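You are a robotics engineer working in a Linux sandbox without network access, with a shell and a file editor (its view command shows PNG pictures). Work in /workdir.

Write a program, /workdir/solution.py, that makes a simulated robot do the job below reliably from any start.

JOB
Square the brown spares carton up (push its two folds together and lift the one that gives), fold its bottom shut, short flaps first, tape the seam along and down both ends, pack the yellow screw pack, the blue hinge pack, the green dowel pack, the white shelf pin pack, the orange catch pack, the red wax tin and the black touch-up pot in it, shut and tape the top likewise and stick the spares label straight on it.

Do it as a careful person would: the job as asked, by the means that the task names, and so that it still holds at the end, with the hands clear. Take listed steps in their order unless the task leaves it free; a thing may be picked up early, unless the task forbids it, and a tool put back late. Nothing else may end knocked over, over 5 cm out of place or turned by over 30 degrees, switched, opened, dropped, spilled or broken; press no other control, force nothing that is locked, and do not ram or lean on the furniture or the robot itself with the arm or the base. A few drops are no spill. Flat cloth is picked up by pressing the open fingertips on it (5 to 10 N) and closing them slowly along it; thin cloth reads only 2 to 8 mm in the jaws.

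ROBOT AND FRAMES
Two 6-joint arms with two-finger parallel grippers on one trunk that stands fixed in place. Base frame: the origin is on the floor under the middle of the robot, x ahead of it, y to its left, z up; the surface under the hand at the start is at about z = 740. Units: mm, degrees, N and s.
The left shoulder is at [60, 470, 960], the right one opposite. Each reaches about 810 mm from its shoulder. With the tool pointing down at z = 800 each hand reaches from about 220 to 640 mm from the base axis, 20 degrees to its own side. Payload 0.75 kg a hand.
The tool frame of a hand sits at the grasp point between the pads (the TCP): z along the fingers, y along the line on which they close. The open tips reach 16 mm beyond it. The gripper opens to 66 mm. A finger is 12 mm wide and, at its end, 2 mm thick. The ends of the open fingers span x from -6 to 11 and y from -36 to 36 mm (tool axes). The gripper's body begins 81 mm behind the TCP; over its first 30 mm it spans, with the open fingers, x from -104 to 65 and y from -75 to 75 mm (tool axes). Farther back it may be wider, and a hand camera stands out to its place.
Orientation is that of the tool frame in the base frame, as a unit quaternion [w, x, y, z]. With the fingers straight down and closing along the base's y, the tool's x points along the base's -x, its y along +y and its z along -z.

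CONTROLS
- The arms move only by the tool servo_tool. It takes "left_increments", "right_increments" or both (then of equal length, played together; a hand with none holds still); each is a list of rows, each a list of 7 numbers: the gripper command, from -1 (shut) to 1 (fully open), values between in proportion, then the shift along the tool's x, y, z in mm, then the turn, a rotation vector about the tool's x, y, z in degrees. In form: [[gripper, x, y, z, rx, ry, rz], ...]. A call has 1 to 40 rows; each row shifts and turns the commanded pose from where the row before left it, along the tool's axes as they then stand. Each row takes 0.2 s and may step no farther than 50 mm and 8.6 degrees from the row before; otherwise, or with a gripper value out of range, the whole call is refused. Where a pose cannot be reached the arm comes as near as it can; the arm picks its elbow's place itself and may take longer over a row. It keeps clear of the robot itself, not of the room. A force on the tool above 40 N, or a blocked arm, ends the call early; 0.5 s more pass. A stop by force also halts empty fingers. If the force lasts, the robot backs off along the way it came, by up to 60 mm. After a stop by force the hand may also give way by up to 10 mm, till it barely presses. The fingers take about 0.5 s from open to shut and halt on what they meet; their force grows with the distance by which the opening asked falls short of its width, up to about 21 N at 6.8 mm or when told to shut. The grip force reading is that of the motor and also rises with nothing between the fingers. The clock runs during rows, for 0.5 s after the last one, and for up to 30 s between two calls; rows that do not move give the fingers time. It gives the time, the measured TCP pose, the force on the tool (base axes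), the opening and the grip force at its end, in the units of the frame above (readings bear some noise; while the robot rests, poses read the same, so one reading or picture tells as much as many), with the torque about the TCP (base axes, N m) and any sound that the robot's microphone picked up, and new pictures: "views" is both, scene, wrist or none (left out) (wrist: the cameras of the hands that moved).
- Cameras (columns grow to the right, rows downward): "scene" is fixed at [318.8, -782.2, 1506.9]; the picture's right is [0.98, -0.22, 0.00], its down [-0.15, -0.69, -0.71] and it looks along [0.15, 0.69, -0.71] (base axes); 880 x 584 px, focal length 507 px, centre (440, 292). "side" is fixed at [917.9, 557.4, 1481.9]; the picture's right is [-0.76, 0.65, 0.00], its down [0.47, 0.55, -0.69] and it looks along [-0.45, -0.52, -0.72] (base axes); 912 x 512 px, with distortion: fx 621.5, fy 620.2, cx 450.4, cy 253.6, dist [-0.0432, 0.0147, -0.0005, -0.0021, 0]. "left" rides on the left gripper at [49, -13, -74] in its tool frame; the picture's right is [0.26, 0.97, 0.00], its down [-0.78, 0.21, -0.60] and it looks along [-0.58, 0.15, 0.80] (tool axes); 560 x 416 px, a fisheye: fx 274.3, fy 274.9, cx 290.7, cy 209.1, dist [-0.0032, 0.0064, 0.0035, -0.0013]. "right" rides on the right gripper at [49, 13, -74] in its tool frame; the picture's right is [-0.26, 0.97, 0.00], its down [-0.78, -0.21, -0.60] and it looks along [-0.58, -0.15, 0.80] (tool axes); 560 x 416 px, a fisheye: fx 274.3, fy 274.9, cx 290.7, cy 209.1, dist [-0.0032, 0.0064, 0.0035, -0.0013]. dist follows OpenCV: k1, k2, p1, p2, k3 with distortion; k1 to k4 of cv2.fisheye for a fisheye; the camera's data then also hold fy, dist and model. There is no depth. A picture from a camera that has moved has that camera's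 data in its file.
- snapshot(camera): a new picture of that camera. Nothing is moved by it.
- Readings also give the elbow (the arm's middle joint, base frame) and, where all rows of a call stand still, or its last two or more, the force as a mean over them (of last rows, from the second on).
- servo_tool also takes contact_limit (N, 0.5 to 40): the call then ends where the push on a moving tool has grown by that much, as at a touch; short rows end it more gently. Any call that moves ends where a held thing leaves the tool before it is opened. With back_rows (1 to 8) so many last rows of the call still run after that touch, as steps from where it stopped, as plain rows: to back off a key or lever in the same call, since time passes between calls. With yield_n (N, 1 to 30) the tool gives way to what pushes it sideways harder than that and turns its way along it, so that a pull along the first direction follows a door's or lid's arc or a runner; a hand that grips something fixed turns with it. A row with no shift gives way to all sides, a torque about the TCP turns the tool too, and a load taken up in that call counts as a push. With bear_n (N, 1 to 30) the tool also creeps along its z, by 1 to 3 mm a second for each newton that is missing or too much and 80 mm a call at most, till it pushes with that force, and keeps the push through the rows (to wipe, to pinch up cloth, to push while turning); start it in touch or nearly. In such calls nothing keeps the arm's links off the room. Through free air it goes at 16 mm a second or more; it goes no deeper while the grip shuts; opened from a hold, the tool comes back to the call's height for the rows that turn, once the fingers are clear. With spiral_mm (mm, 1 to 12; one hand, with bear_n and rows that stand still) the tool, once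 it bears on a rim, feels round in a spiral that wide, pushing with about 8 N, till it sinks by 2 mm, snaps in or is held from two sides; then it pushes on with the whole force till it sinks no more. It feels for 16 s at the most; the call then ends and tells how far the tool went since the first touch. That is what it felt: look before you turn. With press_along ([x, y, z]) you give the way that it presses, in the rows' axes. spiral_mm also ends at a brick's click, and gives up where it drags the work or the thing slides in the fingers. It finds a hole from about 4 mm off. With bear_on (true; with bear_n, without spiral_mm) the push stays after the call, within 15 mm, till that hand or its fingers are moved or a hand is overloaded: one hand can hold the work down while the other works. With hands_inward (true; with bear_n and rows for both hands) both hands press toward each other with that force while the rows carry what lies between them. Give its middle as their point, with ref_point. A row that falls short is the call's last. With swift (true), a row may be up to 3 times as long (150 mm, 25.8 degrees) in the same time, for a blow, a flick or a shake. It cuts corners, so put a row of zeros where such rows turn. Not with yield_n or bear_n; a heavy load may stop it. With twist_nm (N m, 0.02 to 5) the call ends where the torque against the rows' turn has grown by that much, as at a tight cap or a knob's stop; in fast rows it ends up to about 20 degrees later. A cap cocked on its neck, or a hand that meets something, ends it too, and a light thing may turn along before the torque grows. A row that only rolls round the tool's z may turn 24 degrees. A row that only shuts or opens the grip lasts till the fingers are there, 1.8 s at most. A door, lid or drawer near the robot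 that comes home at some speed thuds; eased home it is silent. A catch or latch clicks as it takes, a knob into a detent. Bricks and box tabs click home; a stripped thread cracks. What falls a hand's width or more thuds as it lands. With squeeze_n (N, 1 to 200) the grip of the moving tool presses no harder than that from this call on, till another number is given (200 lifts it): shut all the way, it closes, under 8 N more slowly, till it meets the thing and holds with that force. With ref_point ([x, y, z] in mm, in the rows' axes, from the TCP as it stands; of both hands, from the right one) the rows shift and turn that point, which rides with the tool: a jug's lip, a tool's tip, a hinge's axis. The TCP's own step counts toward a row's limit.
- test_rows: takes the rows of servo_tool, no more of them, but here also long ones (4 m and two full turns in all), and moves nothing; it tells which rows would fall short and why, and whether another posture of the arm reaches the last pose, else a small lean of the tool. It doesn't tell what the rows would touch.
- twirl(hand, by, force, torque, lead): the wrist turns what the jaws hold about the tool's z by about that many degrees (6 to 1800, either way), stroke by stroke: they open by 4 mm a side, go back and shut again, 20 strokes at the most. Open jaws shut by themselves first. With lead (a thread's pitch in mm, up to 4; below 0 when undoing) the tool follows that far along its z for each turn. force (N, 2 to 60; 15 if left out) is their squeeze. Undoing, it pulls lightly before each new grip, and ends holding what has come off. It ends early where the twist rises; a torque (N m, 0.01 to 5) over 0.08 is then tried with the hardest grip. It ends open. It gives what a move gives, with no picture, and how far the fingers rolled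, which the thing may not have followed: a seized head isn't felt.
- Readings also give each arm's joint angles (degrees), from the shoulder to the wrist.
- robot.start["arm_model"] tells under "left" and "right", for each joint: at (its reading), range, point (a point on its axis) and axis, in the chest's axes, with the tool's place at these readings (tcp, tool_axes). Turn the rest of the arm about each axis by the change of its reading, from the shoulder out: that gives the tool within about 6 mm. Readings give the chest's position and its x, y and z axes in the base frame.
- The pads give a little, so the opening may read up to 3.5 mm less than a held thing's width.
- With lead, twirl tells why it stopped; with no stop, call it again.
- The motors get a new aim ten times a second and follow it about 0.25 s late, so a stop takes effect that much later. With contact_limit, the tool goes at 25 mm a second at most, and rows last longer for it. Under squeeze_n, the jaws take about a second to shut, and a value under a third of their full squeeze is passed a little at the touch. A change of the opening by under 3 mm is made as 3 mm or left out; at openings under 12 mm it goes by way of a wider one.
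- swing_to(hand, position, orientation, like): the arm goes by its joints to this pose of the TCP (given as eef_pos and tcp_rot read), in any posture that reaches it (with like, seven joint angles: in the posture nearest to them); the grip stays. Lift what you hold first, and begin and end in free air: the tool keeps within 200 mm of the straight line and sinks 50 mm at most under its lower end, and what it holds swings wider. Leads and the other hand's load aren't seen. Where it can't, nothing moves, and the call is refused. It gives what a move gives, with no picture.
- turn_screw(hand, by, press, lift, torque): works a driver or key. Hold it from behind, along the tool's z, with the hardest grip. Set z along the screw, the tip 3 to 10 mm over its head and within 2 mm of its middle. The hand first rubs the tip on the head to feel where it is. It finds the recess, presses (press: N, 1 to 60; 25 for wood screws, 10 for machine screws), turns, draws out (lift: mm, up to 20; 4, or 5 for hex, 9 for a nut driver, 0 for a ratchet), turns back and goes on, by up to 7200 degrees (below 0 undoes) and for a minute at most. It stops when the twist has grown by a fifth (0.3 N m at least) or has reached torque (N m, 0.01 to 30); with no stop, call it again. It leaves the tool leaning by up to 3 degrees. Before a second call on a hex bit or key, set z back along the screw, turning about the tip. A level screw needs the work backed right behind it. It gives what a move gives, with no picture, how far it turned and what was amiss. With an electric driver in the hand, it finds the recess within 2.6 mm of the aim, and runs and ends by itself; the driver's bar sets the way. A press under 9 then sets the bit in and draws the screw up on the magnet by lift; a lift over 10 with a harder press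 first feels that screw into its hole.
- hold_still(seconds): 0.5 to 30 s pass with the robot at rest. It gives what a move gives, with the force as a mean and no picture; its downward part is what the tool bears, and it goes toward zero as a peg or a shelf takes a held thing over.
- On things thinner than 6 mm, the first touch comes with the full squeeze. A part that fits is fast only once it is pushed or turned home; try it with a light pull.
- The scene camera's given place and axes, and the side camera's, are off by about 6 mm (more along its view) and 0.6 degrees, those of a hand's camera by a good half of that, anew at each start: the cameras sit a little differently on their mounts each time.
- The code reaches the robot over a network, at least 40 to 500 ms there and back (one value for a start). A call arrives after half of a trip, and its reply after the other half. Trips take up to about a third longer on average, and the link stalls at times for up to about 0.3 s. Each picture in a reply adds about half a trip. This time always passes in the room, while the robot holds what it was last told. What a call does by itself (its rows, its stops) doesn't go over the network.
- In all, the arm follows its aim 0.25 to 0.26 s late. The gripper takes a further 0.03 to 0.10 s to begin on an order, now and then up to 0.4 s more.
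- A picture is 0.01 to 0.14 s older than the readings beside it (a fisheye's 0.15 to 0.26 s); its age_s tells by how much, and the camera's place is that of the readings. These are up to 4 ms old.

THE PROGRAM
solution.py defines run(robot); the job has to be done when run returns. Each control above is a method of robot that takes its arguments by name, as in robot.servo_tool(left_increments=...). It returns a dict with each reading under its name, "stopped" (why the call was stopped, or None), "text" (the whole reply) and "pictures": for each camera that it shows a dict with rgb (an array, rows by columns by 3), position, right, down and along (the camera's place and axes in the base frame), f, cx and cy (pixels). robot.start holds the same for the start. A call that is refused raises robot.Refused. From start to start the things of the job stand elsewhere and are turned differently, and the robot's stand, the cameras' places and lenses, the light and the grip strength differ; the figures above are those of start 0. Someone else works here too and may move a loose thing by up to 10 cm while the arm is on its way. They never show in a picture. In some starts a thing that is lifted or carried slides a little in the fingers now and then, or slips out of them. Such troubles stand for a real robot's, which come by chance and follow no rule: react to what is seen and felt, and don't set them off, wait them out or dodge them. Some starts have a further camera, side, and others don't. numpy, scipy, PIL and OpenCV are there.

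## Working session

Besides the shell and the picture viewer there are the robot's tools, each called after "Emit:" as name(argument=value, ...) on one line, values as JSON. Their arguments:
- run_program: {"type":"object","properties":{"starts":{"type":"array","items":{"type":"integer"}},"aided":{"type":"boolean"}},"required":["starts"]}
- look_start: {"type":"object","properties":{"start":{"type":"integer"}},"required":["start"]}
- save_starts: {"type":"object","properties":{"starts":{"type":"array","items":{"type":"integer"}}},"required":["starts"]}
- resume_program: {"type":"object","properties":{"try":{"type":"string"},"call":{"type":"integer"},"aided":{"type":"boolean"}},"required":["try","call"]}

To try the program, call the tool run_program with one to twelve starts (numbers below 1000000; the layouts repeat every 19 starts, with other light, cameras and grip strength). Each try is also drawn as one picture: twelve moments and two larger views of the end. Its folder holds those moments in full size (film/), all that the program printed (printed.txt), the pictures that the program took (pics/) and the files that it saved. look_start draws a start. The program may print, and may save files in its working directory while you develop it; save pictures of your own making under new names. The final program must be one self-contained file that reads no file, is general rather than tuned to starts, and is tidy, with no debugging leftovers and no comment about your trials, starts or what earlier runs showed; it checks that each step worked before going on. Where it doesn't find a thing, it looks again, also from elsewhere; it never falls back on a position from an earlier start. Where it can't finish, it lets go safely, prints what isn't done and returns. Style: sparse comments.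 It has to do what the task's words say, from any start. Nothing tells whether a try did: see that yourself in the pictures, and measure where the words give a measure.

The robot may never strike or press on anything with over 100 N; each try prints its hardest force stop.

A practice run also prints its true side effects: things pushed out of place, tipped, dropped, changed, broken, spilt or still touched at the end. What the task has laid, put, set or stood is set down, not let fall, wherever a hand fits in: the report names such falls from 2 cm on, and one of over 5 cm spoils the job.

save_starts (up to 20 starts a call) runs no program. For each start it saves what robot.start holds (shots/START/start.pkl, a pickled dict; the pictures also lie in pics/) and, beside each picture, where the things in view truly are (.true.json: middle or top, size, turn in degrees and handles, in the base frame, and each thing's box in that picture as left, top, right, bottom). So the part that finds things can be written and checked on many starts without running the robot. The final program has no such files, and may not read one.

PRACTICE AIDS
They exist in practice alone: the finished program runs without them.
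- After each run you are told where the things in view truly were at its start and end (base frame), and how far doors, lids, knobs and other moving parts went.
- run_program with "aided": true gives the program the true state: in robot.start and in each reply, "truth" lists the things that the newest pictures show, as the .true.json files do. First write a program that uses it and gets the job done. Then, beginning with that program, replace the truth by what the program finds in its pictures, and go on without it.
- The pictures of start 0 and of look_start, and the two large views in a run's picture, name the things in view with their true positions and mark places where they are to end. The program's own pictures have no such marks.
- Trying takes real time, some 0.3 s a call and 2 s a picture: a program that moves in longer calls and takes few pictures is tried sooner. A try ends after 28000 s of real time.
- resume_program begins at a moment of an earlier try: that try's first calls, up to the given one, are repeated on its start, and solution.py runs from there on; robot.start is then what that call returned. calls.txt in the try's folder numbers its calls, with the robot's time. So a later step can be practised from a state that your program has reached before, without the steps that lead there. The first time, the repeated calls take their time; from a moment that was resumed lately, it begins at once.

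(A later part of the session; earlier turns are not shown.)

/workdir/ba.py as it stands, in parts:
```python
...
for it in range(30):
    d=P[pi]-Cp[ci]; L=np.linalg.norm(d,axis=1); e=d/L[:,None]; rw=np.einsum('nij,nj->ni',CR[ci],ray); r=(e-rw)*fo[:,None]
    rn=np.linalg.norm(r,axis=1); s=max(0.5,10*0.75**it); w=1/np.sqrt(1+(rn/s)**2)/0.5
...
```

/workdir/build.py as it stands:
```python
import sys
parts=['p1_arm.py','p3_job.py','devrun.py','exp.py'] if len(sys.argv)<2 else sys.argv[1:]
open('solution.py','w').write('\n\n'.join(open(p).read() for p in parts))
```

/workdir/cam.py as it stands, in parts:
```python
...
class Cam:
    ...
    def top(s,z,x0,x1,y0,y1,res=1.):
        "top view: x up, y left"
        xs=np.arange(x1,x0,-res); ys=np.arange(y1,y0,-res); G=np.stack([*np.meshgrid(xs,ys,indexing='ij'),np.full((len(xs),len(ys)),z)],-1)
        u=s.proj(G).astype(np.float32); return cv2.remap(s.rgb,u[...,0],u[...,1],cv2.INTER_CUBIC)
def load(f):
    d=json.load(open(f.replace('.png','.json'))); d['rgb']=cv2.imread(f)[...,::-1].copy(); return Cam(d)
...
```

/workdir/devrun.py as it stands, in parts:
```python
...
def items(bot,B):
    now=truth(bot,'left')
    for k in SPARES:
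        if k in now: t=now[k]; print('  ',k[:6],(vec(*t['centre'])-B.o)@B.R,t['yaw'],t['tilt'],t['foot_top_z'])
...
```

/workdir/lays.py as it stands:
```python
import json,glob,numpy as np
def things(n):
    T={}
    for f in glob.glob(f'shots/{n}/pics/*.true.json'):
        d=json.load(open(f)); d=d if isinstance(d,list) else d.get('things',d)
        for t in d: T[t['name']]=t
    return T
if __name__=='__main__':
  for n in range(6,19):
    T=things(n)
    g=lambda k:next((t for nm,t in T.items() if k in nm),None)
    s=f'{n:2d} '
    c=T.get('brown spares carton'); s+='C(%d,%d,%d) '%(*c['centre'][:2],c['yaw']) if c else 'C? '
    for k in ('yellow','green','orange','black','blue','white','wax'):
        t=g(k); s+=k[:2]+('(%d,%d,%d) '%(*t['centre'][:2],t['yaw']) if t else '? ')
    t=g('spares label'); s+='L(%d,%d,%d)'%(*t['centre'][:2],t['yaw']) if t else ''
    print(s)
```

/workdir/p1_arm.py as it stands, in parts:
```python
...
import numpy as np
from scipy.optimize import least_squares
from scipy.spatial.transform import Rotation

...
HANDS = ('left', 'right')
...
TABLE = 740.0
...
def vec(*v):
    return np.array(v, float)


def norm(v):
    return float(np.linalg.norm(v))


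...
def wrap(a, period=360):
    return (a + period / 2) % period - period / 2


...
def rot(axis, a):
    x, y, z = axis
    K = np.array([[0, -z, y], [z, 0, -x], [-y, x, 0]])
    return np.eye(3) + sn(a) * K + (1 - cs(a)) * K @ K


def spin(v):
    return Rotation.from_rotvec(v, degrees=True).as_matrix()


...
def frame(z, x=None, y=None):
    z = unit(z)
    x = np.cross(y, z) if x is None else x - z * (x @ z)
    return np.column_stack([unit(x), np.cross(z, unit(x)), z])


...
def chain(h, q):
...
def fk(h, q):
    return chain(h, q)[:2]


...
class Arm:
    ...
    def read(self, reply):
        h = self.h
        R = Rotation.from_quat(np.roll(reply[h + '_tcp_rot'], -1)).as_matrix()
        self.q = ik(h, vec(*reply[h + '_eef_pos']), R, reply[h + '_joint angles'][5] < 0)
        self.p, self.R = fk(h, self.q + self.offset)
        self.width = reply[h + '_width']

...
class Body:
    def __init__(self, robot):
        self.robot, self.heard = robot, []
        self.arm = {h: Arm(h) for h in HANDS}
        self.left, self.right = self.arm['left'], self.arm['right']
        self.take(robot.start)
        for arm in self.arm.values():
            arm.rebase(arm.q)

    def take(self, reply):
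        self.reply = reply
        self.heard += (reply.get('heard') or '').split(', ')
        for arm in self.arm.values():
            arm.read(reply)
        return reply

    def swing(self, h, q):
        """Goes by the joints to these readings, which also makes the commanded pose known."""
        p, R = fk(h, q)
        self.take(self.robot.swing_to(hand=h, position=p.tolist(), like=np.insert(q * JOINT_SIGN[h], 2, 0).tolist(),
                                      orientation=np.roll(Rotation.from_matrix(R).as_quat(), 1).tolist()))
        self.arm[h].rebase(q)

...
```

View /workdir/v/a.png

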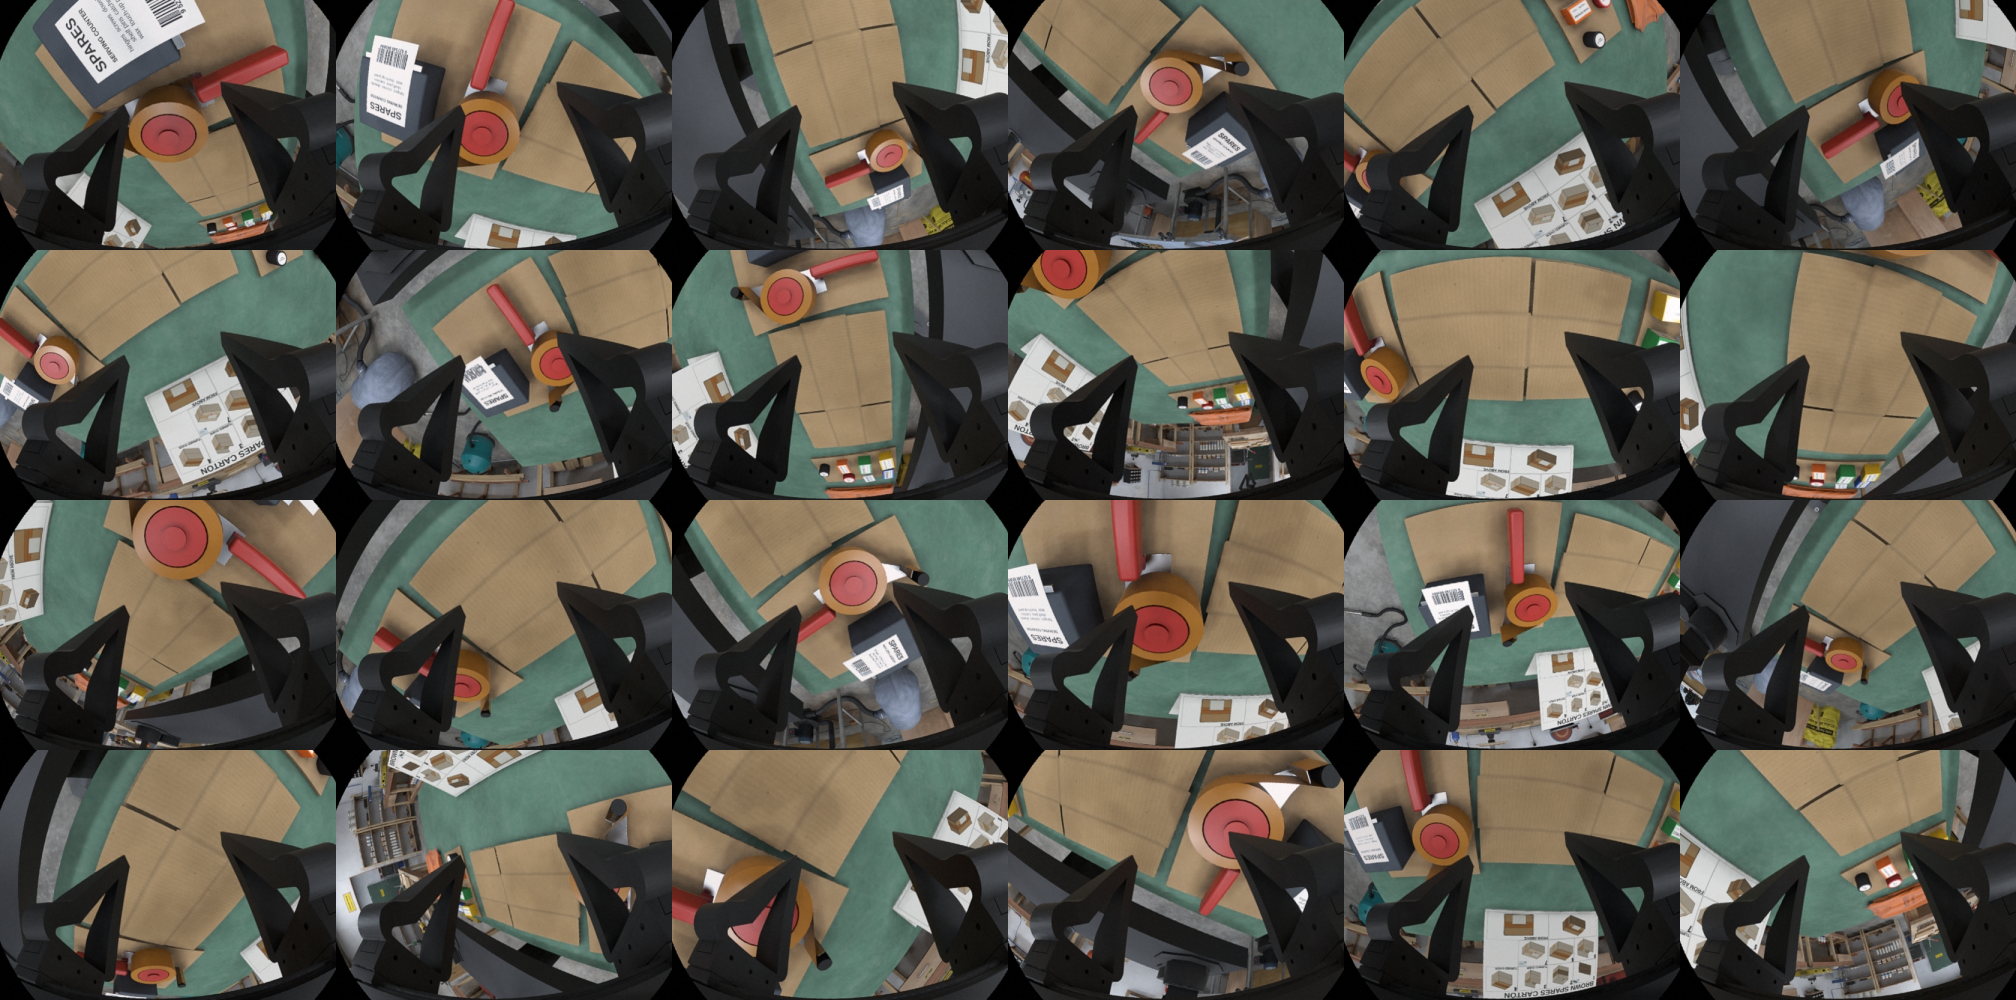

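```bash
cd /workdir; cat > p2_see.py <<'E'
# ---------------------------------------------------------------- cameras

def block(p, R, low, high, flare=(0, 0, 0, 0)):
    """A solid as six planes; its sides (-x, -y, +x, +y) may flare out behind its front face."""
    A = np.vstack([-np.eye(3), np.eye(3)])
    A[[0, 1, 3, 4], 2] = flare
    b = np.r_[np.negative(low), high] + A[:, 2] * high[2] * [1, 1, 0, 1, 1, 0]
    return A @ R.T, b + A @ R.T @ p


def robot_solids(h, q, width):
    p, R, axes, points = chain(h, q)
    w = width / 2
    solids = [block(p, R, (-9, w - 2, -75), (13, w + 6, 19), (0.42, 0, 0.42, 0.5)),
              block(p, R, (-9, -w - 6, -75), (13, 2 - w, 19), (0.42, 0.5, 0.42, 0)),
              block(p, R, (-36, -80, -110), (36, 80, -58)), block(p, R, (-120, -35, -150), (0, 35, -85))]
    for a, b in zip((points[0] - 130 * Z, points[0], points[2], points[3]), (points[0], points[2], points[3], p - 105 * R[:, 2])):
        solids.append(block(a, frame(b - a, y=axes[1]), (-50, -55, -45), (50, 55, norm(b - a) + 45 * (len(solids) < 7))))
    return solids


class View:
    """A picture, with the camera's pose corrected by what the calibration has found."""

    def __init__(self, bot, name, picture):
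        self.name, self.rgb = name, picture['rgb']
        self.told = vec(*picture['position']), frame(picture['along'], x=vec(*picture['right']))
        self.f, self.c = vec(picture['f'], picture.get('fy', picture['f'])), vec(picture['cx'], picture['cy'])
        self.k, self.fisheye = picture.get('dist', np.zeros(5)), picture.get('model') == 'fisheye'
        self.arms = {h: (arm.q, arm.width) for h, arm in bot.arm.items()}
        self.locate(bot)

    def locate(self, bot, extra=0):
        p, R = self.told
        if self.name in HANDS:
            q = self.arms[self.name][0]
            (p0, R0), (p1, R1) = fk(self.name, q), fk(self.name, q + bot.arm[self.name].offset)
            p, R = p1 + R1 @ R0.T @ (p - p0), R1 @ R0.T @ R
        fix = bot.mount[self.name] + extra
        self.p, self.R = p + R @ fix[:3], R @ spin(fix[3:])
        self.solids = [s for h, (q, width) in self.arms.items() for s in robot_solids(h, q + bot.arm[h].offset, width)]

    def pixel(self, P):
        v, k = (P - self.p) @ self.R, self.k
        if self.fisheye:
            r = np.hypot(v[..., 0], v[..., 1]) + 1e-9
            t = np.arctan2(r, v[..., 2])
            u = v[..., :2] * (t * np.polyval([k[3], k[2], k[1], k[0], 1], np.minimum(t * t, 2)) / r)[..., None]
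        else:
            x, y = np.moveaxis(v[..., :2] / np.maximum(v[..., 2:], 1), -1, 0)
            r2 = np.minimum(x * x + y * y, 2)
            g = np.polyval([k[4], k[1], k[0], 1], r2) + 2 * (k[2] * y + k[3] * x)
            u = np.stack([x * g + k[3] * r2, y * g + k[2] * r2], -1)
        return u * self.f + self.c

    def framed(self, u):
        inside = (u > 3).all(-1) & (u < np.subtract(self.rgb.shape[1::-1], 4)).all(-1)
        return inside & (np.linalg.norm(u - self.c, axis=-1) < 272) if self.fisheye else inside

    def shows(self, P, solids=()):
        """Tells which points are in the picture and hidden neither by the robot nor by these solids."""
        seen = self.framed(self.pixel(P))
        for A, b in (*self.solids, *solids):
            room, rate = b - A @ self.p, (P - self.p) @ A.T + 1e-9
            if room.min() < 0:
                t = room / rate
                seen &= np.where(rate < 0, t, 0).max(-1) >= np.where(rate > 0, t, 1).min(-1).clip(None, 1)
        return seen

    def sample(self, image, u):
        flat = u.reshape(-1, 2).astype(np.float32)
        flat = np.resize(flat, (len(flat) // 1000 + 1, 1000, 2))
        values = cv2.remap(image, flat, None, cv2.INTER_LINEAR, borderMode=cv2.BORDER_REPLICATE)
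        return values.reshape(-1, *image.shape[2:])[:u.size // 2].reshape(u.shape[:-1] + image.shape[2:])


def plane(xs, ys, z):
    return np.stack(np.broadcast_arrays(xs[:, None], ys, z), -1).astype(float)


def landmarks(view):
    """Features of the table as seen from straight above, each with its place and descriptor."""
    size, xs, ys = 1.2, np.arange(800, 230, -1.2), np.arange(750, -650, -1.2)
    grey = cv2.GaussianBlur(cv2.cvtColor(view.rgb, cv2.COLOR_RGB2GRAY), (0, 0), 0.6)
    coarse = plane(xs[::4], ys[::4], TABLE + 10)
    mask = view.shows(coarse) & (np.linalg.norm(coarse - view.p, axis=-1) < 2.1 * (view.p[2] - TABLE))
    mask = cv2.resize(cv2.erode(mask.astype(np.uint8), np.ones((3, 3))), (len(ys), len(xs)))
    keys, found = cv2.SIFT_create(1500, contrastThreshold=0.008).detectAndCompute(
        view.sample(grey, view.pixel(plane(xs, ys, TABLE + 10))), mask)
    keep = [i for i, key in enumerate(keys) if key.size < 25]
    spots = np.array([(*keys[i].pt, keys[i].angle) for i in keep]).reshape(-1, 3)
    places = np.c_[xs[0] - (spots[:, 1] - 0.25) * size, ys[0] - (spots[:, 0] - 0.25) * size, np.full(len(keep), TABLE + 10)]
    return places, spots[:, 2], found[keep] if keep else np.zeros((0, 128), np.float32)


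def matches(a, b):
    if min(len(a[0]), len(b[0])) < 12:
        return np.zeros((0, 2), int)
    near = (cdist(a[0], b[0], 'chebyshev') < 80) & (np.abs(wrap(a[1][:, None] - b[1])) < 25)
    gap = np.where(near, (a[2] ** 2).sum(1)[:, None] + (b[2] ** 2).sum(1) - 2 * a[2] @ b[2].T, 1e6)
    best, second = np.partition(gap, 1)[:, :2].T
    pairs = np.c_[np.arange(len(gap)), gap.argmin(1)][(best < 0.5 * second) & (best < 220 ** 2)]
    if len(pairs) < 12:
        return pairs[:0]
    agree = cv2.findHomography(a[0][pairs[:, 0], :2], b[0][pairs[:, 1], :2], cv2.RANSAC, 6)[1].ravel() > 0
    return pairs[agree & (agree.sum() >= 10)]


def tracks(views):
    """Landmarks seen in several views: for each sighting its view, its landmark and its place on the table."""
    found = [landmarks(view) for view in views]
    first = np.cumsum([0] + [len(f[0]) for f in found])
    links = np.vstack([matches(found[i], found[j]) + first[[i, j]] for i in range(len(views)) for j in range(i)])
    mark = connected_components(sparse.coo_matrix((np.ones(len(links)), links.T), (first[-1],) * 2), directed=False)[1]
    source = np.repeat(np.arange(len(views)), np.diff(first))
    count = np.bincount(mark)
    clean = np.bincount(np.unique(np.c_[mark, source], axis=0)[:, 0]) == count
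    keep = (clean & (count >= 3))[mark]
    return source[keep], np.unique(mark[keep], return_inverse=True)[1], np.vstack([f[0] for f in found])[keep]


def calibrate(bot, views):
    """Finds the joints' offsets and the cameras' true mounts from what many views show in common."""
    source, mark, place = tracks(views)
    n, m, names = len(views), len(mark), list(bot.mount)
    P = np.column_stack([np.bincount(mark, v) for v in place.T]) / np.bincount(mark)[:, None]
    sight = place - np.array([v.p for v in views])[source]
    sight = np.einsum('nji,nj->ni', np.array([v.R for v in views])[source], sight / np.linalg.norm(sight, axis=1)[:, None])
    green = np.zeros(m)
    for i, v in enumerate(views):
        green[source == i] = v.sample(cv2.erode(is_table(v.rgb), np.ones((9, 9))), v.pixel(place[source == i]))
    bare = np.bincount(mark, green) > 0.9 * np.bincount(mark)
    focal = np.array([v.f[0] for v in views])[source]
    doubt = np.array([(2, 0.7, 0.7, 4, 4, 4)] * 2 + [(3,) * 3 + (0.4,) * 3 if k in HANDS else (7,) * 3 + (0.7,) * 3 for k in names]
                     + [(SLACK[0],) * 3 + (SLACK[1],) * 3] * n)
    x = np.array([bot.arm[h].offset for h in HANDS] + list(bot.mount.values()) + [np.zeros(6)] * n)
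    for it in range(25):
        moves = np.zeros((n, 6, len(x), 6))
        for i, v in enumerate(views):
            for k in (2 + names.index(v.name), i - n):
                moves[i, :3, k, :3], moves[i, 3:, k, 3:] = v.R, np.radians(v.R)
            if v.name in HANDS:
                _, _, axes, points = chain(v.name, v.arms[v.name][0] + bot.arm[v.name].offset)
                moves[i, :, HANDS.index(v.name)] = np.radians(np.c_[np.cross(axes, v.p - points), axes].T)
        way = P[mark] - np.array([v.p for v in views])[source]
        far = np.linalg.norm(way, axis=1)[:, None]
        ray = np.einsum('nij,nj->ni', np.array([v.R for v in views])[source], sight)
        error = np.linalg.norm(way / far - ray, axis=1) * focal
        weight = (2 * focal / np.hypot(1, error / max(0.5, 15 * 0.75 ** it)))[:, None, None]
        by_place = weight * (np.eye(3) - ray[:, :, None] * ray[:, None]) / far[:, :, None]
        by_view = np.concatenate([-by_place, weight * np.cross(np.eye(3), ray[:, None])], 2)
        J = sparse.hstack([sparse.bsr_matrix((by_view, source, np.arange(m + 1)), (3 * m, 6 * n)) @ sparse.csr_matrix(moves.reshape(6 * n, -1)),
                           sparse.bsr_matrix((by_place, mark, np.arange(m + 1)), (3 * m, P.size))]).tocsr()
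        level = np.where(bare & (np.abs(P[:, 2] - TABLE) < 8) & (it > 12), 1 / 9, 1e-4)
        prior = np.r_[doubt.ravel() ** -2, np.c_[np.full((len(P), 2), 1e-6), level].ravel()]
        pull = J.T @ (weight[:, 0] * (way / far - ray)).ravel() + prior * np.r_[x.ravel(), ((P - TABLE) * Z).ravel()]
        step = spsolve((J.T @ J + sparse.diags(prior)).tocsc(), pull)
        x, P = x - step[:x.size].reshape(-1, 6), P - step[x.size:].reshape(-1, 3)
        bot.left.offset, bot.right.offset = x[:2]
        bot.mount.update(zip(names, x[2:]))
        for v, extra in zip(views, x[-n:]):
            v.locate(bot, extra)
    DBG.update(x=x, P=P, bare=bare, error=error, source=source)
    return {name: sum((error[source == i] < 1).sum() for i, v in enumerate(views) if v.name == name) for name in names}


def is_table(rgb):
    r, g, b = np.moveaxis(cv2.GaussianBlur(rgb, (0, 0), 1).astype(np.float32) + 1, -1, 0)
    return ((g > 1.12 * r) & (g > 1.03 * b) & (g < 1.9 * r) & (g > 45)).astype(np.float32)


SLACK = [0.7, 0.12]
DBG = {}
E
python - <<'E'
s=open('p1_arm.py').read()
s=s.replace("from scipy.optimize import least_squares\n","from scipy import sparse\nfrom scipy.sparse.csgraph import connected_components\nfrom scipy.sparse.linalg import spsolve\nfrom scipy.spatial.distance import cdist\n")
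s=s.replace("        self.take(robot.start)\n","        self.mount = {name: np.zeros(6) for name in robot.start['pictures']}\n        self.take(robot.start)\n")
open('p1_arm.py','w').write(s)
E
sed -i "s/\['p1_arm.py','p3_job.py'/['p1_arm.py','p2_see.py','p3_job.py'/" build.py
cat > t2.py <<'E'
import pickle,time,sys
exec(open('p1_arm.py').read()); exec(open('p2_see.py').read())
np.set_printoptions(precision=2,suppress=True,linewidth=200)
class R: pass
for run in ('013_start0','013_start4'):
    s,out=pickle.load(open(f'runs/{run}/cal.pkl','rb'))
    for sub in (slice(0,None,1),slice(0,None,3),slice(1,None,3),slice(2,None,3)):
        r=R(); r.start=s; bot=Body(r); views=[View(bot,k,s['pictures'][k]) for k in('scene','side')]
        for o in out[sub]: bot.take(o[1]); views.append(View(bot,o[0],o[2]))
        t=time.time(); q=calibrate(bot,views); x=DBG['x']; P=DBG['P']
        print(run,len(views),'%.0fs'%(time.time()-t),q,'err',np.percentile(DBG['error'],[50,90]),'table',np.median(P[DBG['bare'],2]).round(1),DBG['bare'].sum())
        print('  L',x[0],bot.mount['left'],'\n  R',x[1],bot.mount['right'],'\n  extra',x[8:].std(0))
E
python t2.py
```

```text
013_start0 66 26s {'scene': np.int64(39), 'right': np.int64(483), 'left': np.int64(1608), 'side': np.int64(116)} err [0.2  1.19] table 740.2 39
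  L [-0.16  0.12 -0.04  1.2   0.1   2.16] [ 0.69 -0.08 -3.34  0.05 -0.01  0.01] 
  R [ 1.63  0.12 -0.05 -3.78 -1.55 -2.59] [ 3.86  0.17  3.88 -0.11  0.07 -0.05] 
  extra [0.18 0.14 0.21 0.02 0.03 0.03]
013_start0 24 5s {'scene': np.int64(23), 'right': np.int64(48), 'left': np.int64(147), 'side': np.int64(29)} err [0.16 0.63] table nan 0
  L [-0.25  0.14 -0.15  1.2   0.2   2.19] [ 0.39 -0.21 -3.42  0.02  0.05  0.06] 
  R [ 1.81  0.08 -0.1  -3.86 -1.24 -2.17] [ 3.44  2.29  3.49  0.02  0.11 -0.01] 
  extra [0.11 0.14 0.13 0.02 0.03 0.01]
013_start0 23 6s {'scene': np.int64(27), 'right': np.int64(173), 'left': np.int64(196), 'side': np.int64(37)} err [0.17 0.79] table 730.6 1
  L [-0.25 -0.08  0.05  1.2   0.04  2.18] [ 0.58 -0.05 -3.1   0.11  0.01  0.03] 
  R [ 1.59 -0.13  0.32 -3.8  -1.77 -2.53] [ 4.04  0.41  3.22 -0.11  0.03 -0.09] 
  extra [0.12 0.14 0.15 0.02 0.03 0.02]
013_start0 23 5s {'scene': np.int64(31), 'right': np.int64(72), 'left': np.int64(305), 'side': np.int64(53)} err [0.19 1.11] table 740.0 6
  L [-0.18  0.15 -0.14  1.17  0.16  2.32] [ 0.87  0.24 -3.28  0.07 -0.01  0.  ] 
  R [ 1.53  0.3  -0.27 -3.64 -1.37 -2.39] [ 3.    0.94  1.92 -0.1   0.18  0.05] 
  extra [0.12 0.08 0.18 0.02 0.02 0.03]
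013_start4 66 18s {'scene': np.int64(158), 'right': np.int64(550), 'left': np.int64(1502), 'side': np.int64(143)} err [0.19 1.14] table 739.9 40
  L [-0.48  0.02  0.23  1.13 -0.27 -2.03] [ 1.82 -0.8  -1.61 -0.04 -0.19 -0.2 ] 
  R [ 0.02  0.07 -0.21 -0.11  0.86 -3.02] [ 0.73  1.46 -7.53  0.24  0.12  0.04] 
  extra [0.15 0.13 0.19 0.02 0.02 0.02]
013_start4 24 5s {'scene': np.int64(61), 'right': np.int64(70), 'left': np.int64(111), 'side': np.int64(48)} err [0.16 0.8 ] table nan 0
  L [-0.45  0.15  0.31  1.07 -0.38 -1.97] [ 0.68 -1.46 -0.98 -0.08 -0.05 -0.07] 
  R [ 0.24 -0.17 -0.31 -0.34  1.07 -2.67] [ 1.86 -1.49 -3.9   0.27 -0.05 -0.11] 
  extra [0.11 0.1  0.11 0.02 0.02 0.01]
013_start4 23 5s {'scene': np.int64(98), 'right': np.int64(146), 'left': np.int64(363), 'side': np.int64(85)} err [0.17 0.76] table 739.7 2
  L [-0.4   0.27  0.11  1.16 -0.22 -2.05] [ 1.62 -0.74 -1.65 -0.05 -0.16 -0.18] 
  R [-0.09 -0.11 -0.2   0.14  0.89 -3.17] [ 0.68  0.07 -4.57  0.2   0.1   0.02] 
  extra [0.16 0.12 0.1  0.01 0.03 0.03]
013_start4 23 5s {'scene': np.int64(99), 'right': np.int64(140), 'left': np.int64(466), 'side': np.int64(100)} err [0.16 0.86] table 739.4 12
  L [-0.48  0.14  0.28  1.08 -0.33 -1.99] [ 1.31 -0.16 -1.48  0.06 -0.11 -0.13] 
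  R [ 0.01  0.13 -0.22 -0.    0.8  -3.  ] [ 0.19  0.95 -7.14  0.25  0.19  0.1 ] 
  extra [0.14 0.12 0.18 0.02 0.03 0.03]
numpy/_core/fromnumeric.py:3860: RuntimeWarning: Mean of empty slice.
  return _methods._mean(a, axis=axis, dtype=dtype,
numpy/_core/_methods.py:144: RuntimeWarning: invalid value encountered in scalar divide
  ret = ret.dtype.type(ret / rcount)
```

```bash
cd /workdir; cat > t3.py <<'E'
from cam import *
import lays
ims=[]
for n in range(19):
    t=[load(f'shots/{n}/pics/000_{c}.png').top(745,150,800,-720,620,3.) for c in('scene','side')]
    dark=t[1].max(2)<60; im=np.where(dark[...,None],t[0],t[1])[...,::-1].copy()
    px=lambda x,y:(int((620-y)/3),int((800-x)/3))
    def rect(c,yaw,a0,a1,b0,b1,col):
        R=np.array([[np.cos(np.radians(yaw)),-np.sin(np.radians(yaw))],[np.sin(np.radians(yaw)),np.cos(np.radians(yaw))]])
        cv2.polylines(im,[np.array([px(*(c+R@[a,b])) for a,b in((a0,b0),(a1,b0),(a1,b1),(a0,b1))])],True,col,1)
    rect(np.array([482,45]),-90,-124,295,-138,138,(255,255,0)); rect(np.array([358,-125]),-29,-124,124,-89,89,(255,0,255)); rect(np.array([360,-25]),-90,-124,124,-89,89,(0,255,255))
    cv2.putText(im,str(n),(4,16),0,0.6,(0,255,255),2); ims.append(im)
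ims.append(ims[0]*0)
cv2.imwrite('v/a.png',np.vstack([np.hstack(ims[i:i+4]) for i in range(0,20,4)]))
E
python t3.py
```

```text
(no output)
```

View /workdir/v/a.png

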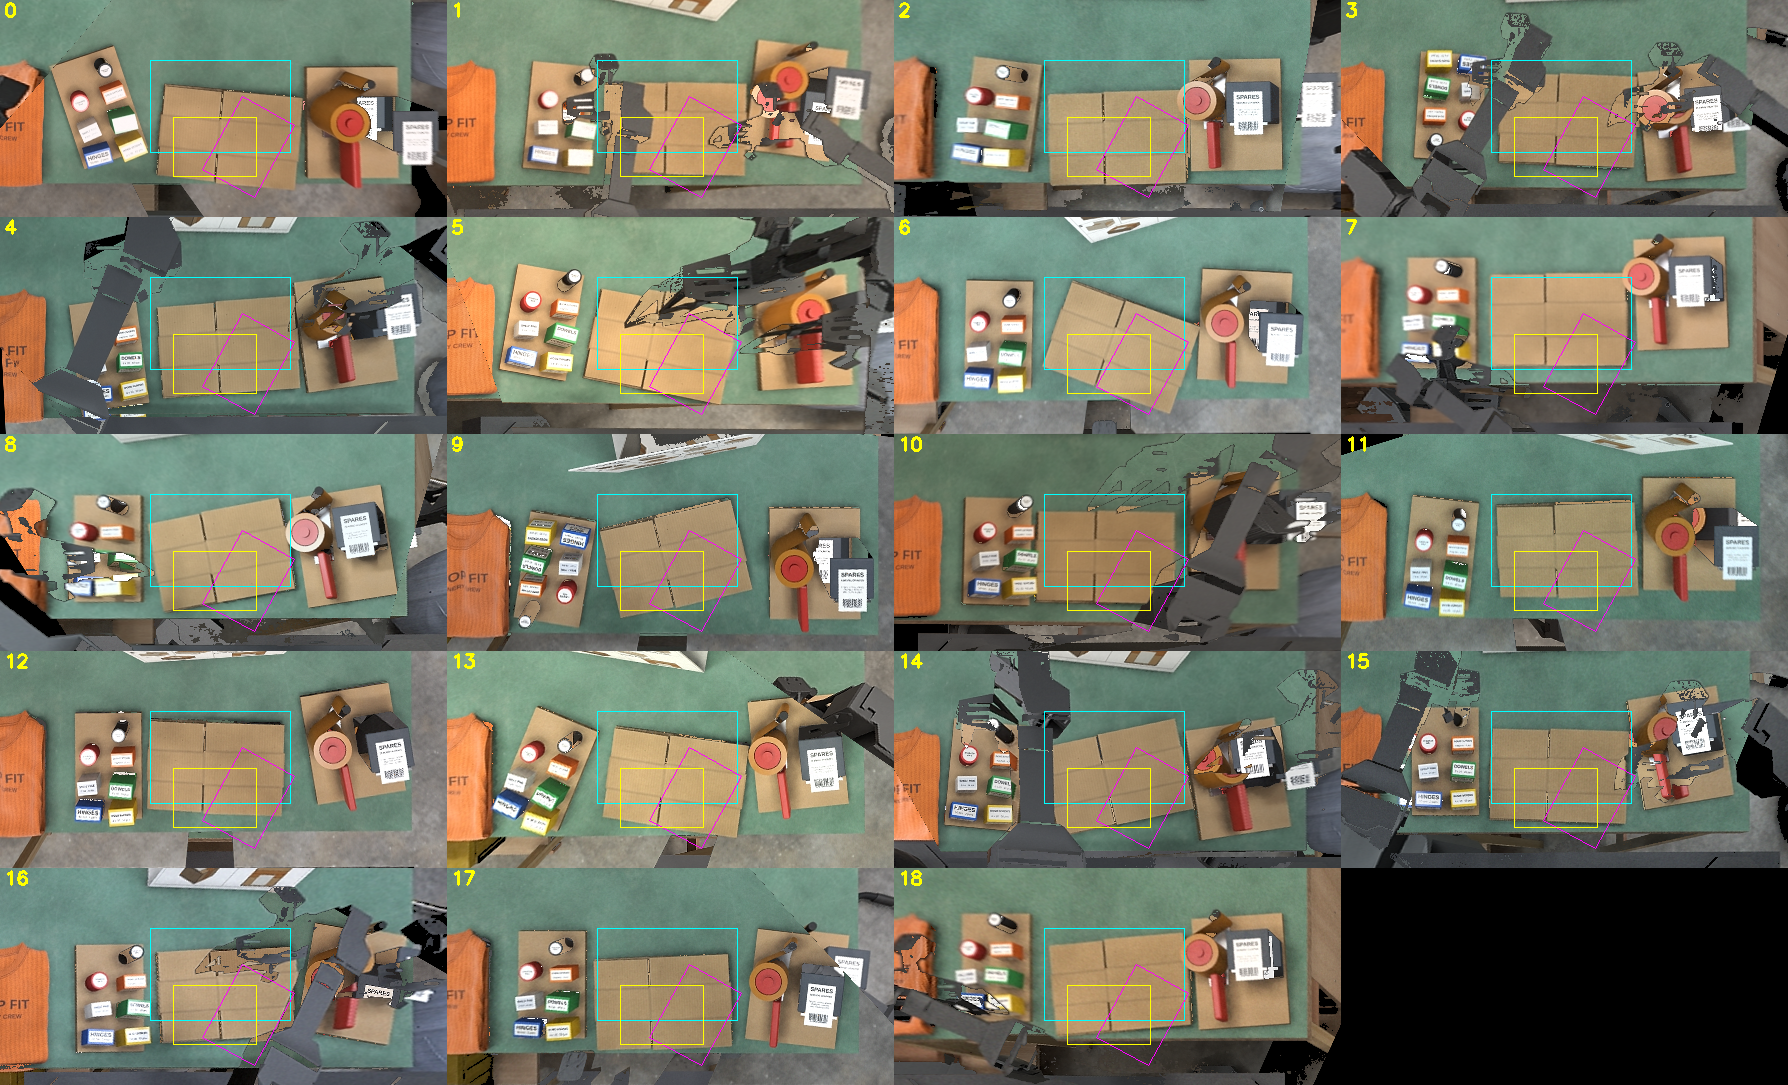

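```bash
cd /workdir; cat > t4.py <<'E'
import pickle,time,sys,lays
exec(open('p1_arm.py').read()); exec(open('p2_see.py').read())
np.set_printoptions(precision=2,suppress=True,linewidth=200)
class R: pass
s,out=pickle.load(open('runs/013_start0/cal.pkl','rb'))
r=R(); r.start=s; bot=Body(r); views=[View(bot,k,s['pictures'][k]) for k in('scene','side')]
for o in out: bot.take(o[1]); views.append(View(bot,o[0],o[2]))
calibrate(bot,views); T=lays.things(0)
def mos(c,yaw,z,ra,rb,res,k=6,step=20):
    a=np.arange(ra[0],ra[1],res); b=np.arange(rb[1],rb[0],-res); P=plane(b,a,0)[...,[1,0,2]]@rot(Z,yaw).T+vec(c[0],c[1],z); st=[]
    mid=P[len(b)//2,len(a)//2]
    for v in sorted(views[2:],key=lambda v:norm(v.p-mid)**2/(v.p[2]-z)**1.6):
        m=v.shows(P)
        if m.mean()>0.5: st.append(np.where(m[...,None],v.sample(v.rgb,v.pixel(P)),np.nan))
        if len(st)>=k: break
    im=np.nan_to_num(np.nanmedian(st,0)).astype(np.uint8)[...,::-1].copy()
    for x in range(-400,400,step):
        for y in range(-400,400,step): cv2.circle(im,(int(round((x-ra[0])/res)),int(round((rb[1]-y)/res))),1,(255,255,0) if x and y else (255,0,255),-1)
    return im
c=T['brown spares carton']; A=mos(c['centre'],c['yaw'],752,(-140,320),(-155,155),0.5,10)
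ps=[mos(T[k]['centre'],T[k]['yaw'],T[k]['foot_top_z'][1],(-50,50),(-38,38),0.4,3,10) for k in ('yellow screw pack','blue hinge pack','green dowel pack','white shelf pin pack','orange catch pack','red wax tin','black touch-up pot')]
L=T['spares label']; ps.append(mos(L['centre'],L['yaw']+90,824,(-100,100),(-76,76),0.8,3,20))
G=mos((345,-384),2,807,(-80,280),(-60,100),0.667,4,20); G2=mos((345,-384),2,790,(-80,280),(-60,100),0.667,4,20)
W=np.zeros((1010,1500,3),np.uint8); W[:A.shape[0],:A.shape[1]]=A
for i,p in enumerate(ps): W[625+i//4*192:][:p.shape[0],i%4*252:][:,:p.shape[1]]=p
W[:G.shape[0],940:940+G.shape[1]]=G; W[250:250+G.shape[0],940:940+G.shape[1]]=G2
cv2.imwrite('v/a.png',W)
E
python t4.py 2>&1 | tail -3
```

```text
/workdir/t4.py:16: RuntimeWarning: All-NaN slice encountered
  im=np.nan_to_num(np.nanmedian(st,0)).astype(np.uint8)[...,::-1].copy()
```

View /workdir/v/a.png

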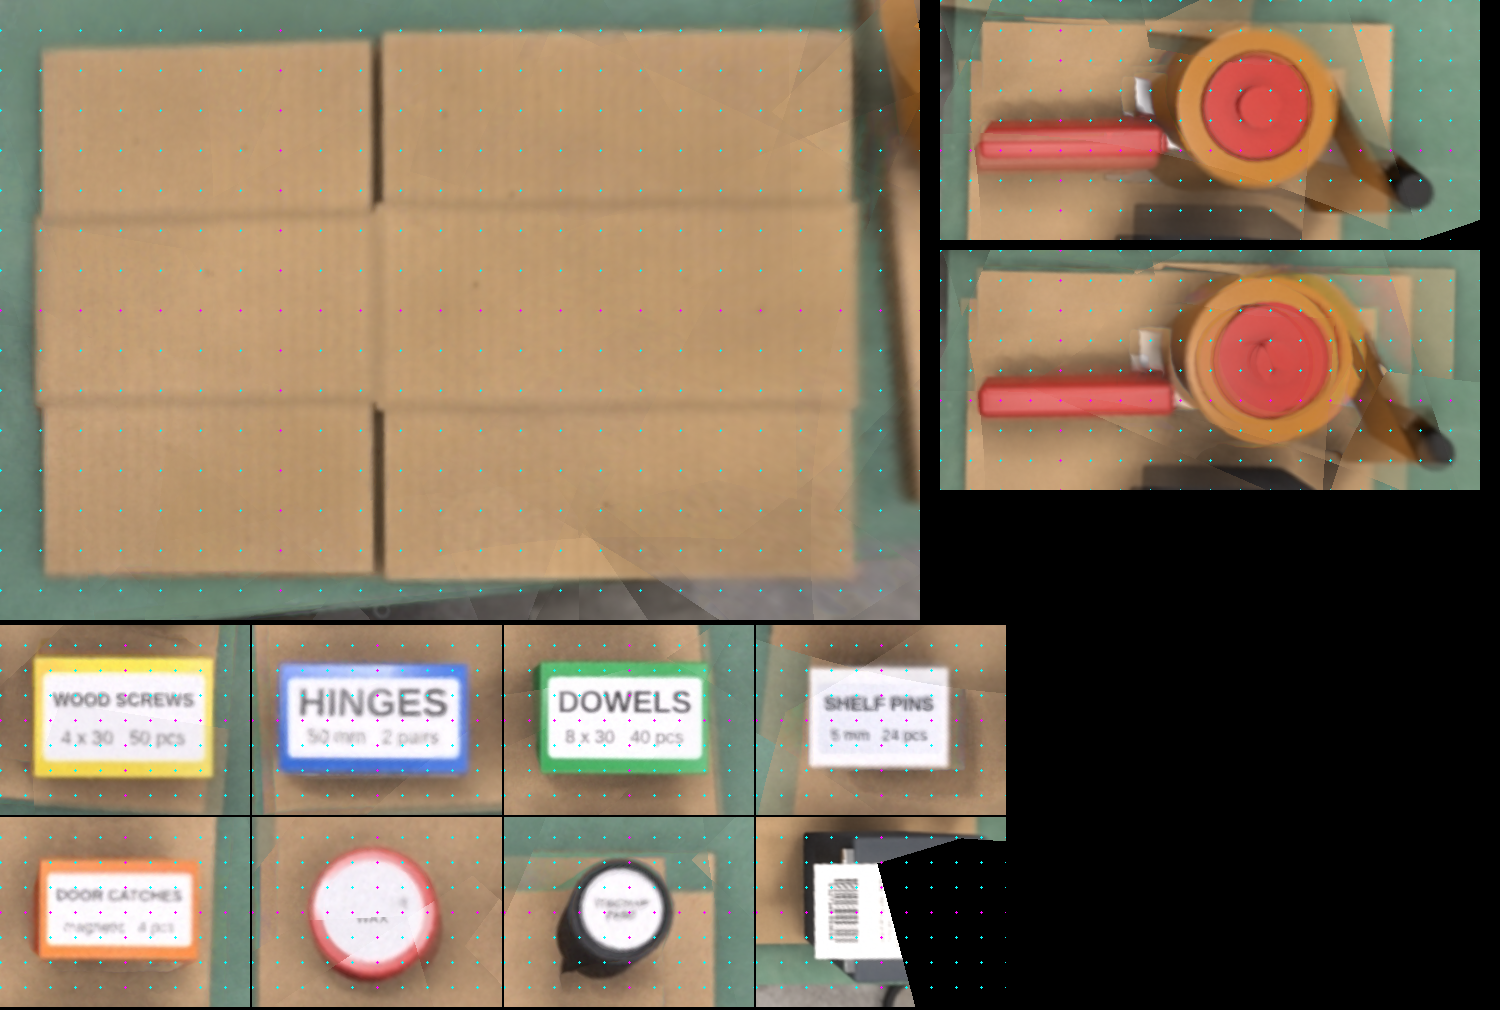

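```bash
cd /workdir; cat > t5.py <<'E'
import pickle,time,sys,lays
exec(open('p1_arm.py').read()); exec(open('p2_see.py').read())
np.set_printoptions(precision=2,suppress=True,linewidth=200)
class R: pass
rows=[]
for n in range(19):
    s=pickle.load(open(f'shots/{n}/start.pkl','rb')); r=R(); r.start=s; bot=Body(r); T=lays.things(n)
    if 'brown spares carton' not in T: continue
    c=T['brown spares carton']
    for k,p in s['pictures'].items():
        v=View(bot,k,p); P=plane(np.arange(300,700,5.),np.arange(-500,500,5.),740).reshape(-1,3); P=P[v.shows(P)]; u=v.pixel(P); m=v.sample(is_table(v.rgb),u)>0.99
        C=plane(np.arange(-70,240,5.),np.arange(-90,90,5.),0).reshape(-1,3)@rot(Z,c['yaw']).T+[*c['centre'][:2],752]; C=C[v.shows(C)]
        if m.sum()<200 or len(C)<200: continue
        t=np.median(v.sample(v.rgb,u)[m],0); cc=np.median(v.sample(v.rgb,v.pixel(C)),0); rows.append(np.r_[n,t,cc,cc/t])
rows=np.array(rows); print(len(rows)); print(np.percentile(rows[:,1:],[0,5,50,95,100],axis=0))
print('chroma raw',np.percentile(np.c_[rows[:,1]/rows[:,2],rows[:,3]/rows[:,2],rows[:,4]/rows[:,5],rows[:,6]/rows[:,5]],[0,5,50,95,100],axis=0))
print('norm',np.percentile(np.c_[rows[:,7]/rows[:,8],rows[:,9]/rows[:,8]],[0,5,50,95,100],axis=0))
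for run in('013_start0','013_start4'):
  s,out=pickle.load(open(f'runs/{run}/cal.pkl','rb')); T={t['name']:t for o in out for t in o[1].get('truth',[])}
  for k in T:
    if 'gun' in k or 'board' in k or 'feeder' in k or 'label' in k: print({a:b for a,b in T[k].items() if a!='box'})
E
python t5.py
```

```text
66
[[ 79.   107.    91.   144.   124.    85.     1.51   1.     0.84]
 [ 89.25 111.5   98.   159.   128.75  94.25   1.55   1.04   0.87]
 [106.   136.   117.5  183.   153.5  111.     1.71   1.11   0.93]
 [138.   165.75 141.75 225.   181.5  137.25   1.84   1.22   1.03]
 [167.   206.   182.   253.   213.   158.     2.     1.28   1.09]]
chroma raw [[0.71 0.81 1.1  0.67]
 [0.73 0.82 1.12 0.69]
 [0.79 0.87 1.2  0.74]
 [0.82 0.91 1.26 0.77]
 [0.85 0.94 1.3  0.82]]
norm [[1.47 0.82]
 [1.49 0.83]
 [1.53 0.84]
 [1.57 0.85]
 [1.59 0.89]]
{'name': 'spares label', 'centre': [436.0, -502.0, 824.0], 'size': [76.0, 114.0, 0.0], 'yaw': -90.0, 'tilt': 0, 'foot_top_z': [823.0, 825.0]}
{'name': 'red carton tape gun', 'centre': [438.0, -363.0, 778.0], 'size': [307.0, 125.0, 58.0], 'yaw': 2.0, 'tilt': 0, 'foot_top_z': [749.0, 807.0], 'handles': [[345.0, -384.0, 778.0]]}
{'name': 'label feeder', 'centre': [462.0, -502.0, 786.0], 'size': [120.0, 118.0, 75.0], 'yaw': -90.0, 'tilt': 0, 'foot_top_z': [749.0, 824.0]}
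{'name': 'tape gun board', 'centre': [440.0, -432.0, 744.0], 'size': [270.0, 330.0, 9.0], 'yaw': -90.0, 'tilt': 0, 'foot_top_z': [740.0, 749.0]}
{'name': 'spares board', 'centre': [484.0, 322.0, 744.0], 'size': [200.0, 320.0, 9.0], 'yaw': -71.0, 'tilt': 0, 'foot_top_z': [740.0, 749.0]}
{'name': 'spares label', 'centre': [448.0, -476.0, 824.0], 'size': [76.0, 114.0, 0.0], 'yaw': -82.0, 'tilt': 0, 'foot_top_z': [823.0, 825.0]}
{'name': 'label feeder', 'centre': [473.0, -472.0, 786.0], 'size': [120.0, 118.0, 75.0], 'yaw': -82.0, 'tilt': 0, 'foot_top_z': [749.0, 824.0]}
{'name': 'red carton tape gun', 'centre': [432.0, -337.0, 778.0], 'size': [307.0, 125.0, 58.0], 'yaw': 10.0, 'tilt': 0, 'foot_top_z': [749.0, 807.0], 'handles': [[343.0, -370.0, 778.0]]}
{'name': 'tape gun board', 'centre': [443.0, -406.0, 744.0], 'size': [270.0, 330.0, 9.0], 'yaw': -82.0, 'tilt': 0, 'foot_top_z': [740.0, 749.0]}
{'name': 'spares board', 'centre': [379.0, 299.0, 744.0], 'size': [200.0, 320.0, 9.0], 'yaw': -82.0, 'tilt': 0, 'foot_top_z': [740.0, 749.0]}
```

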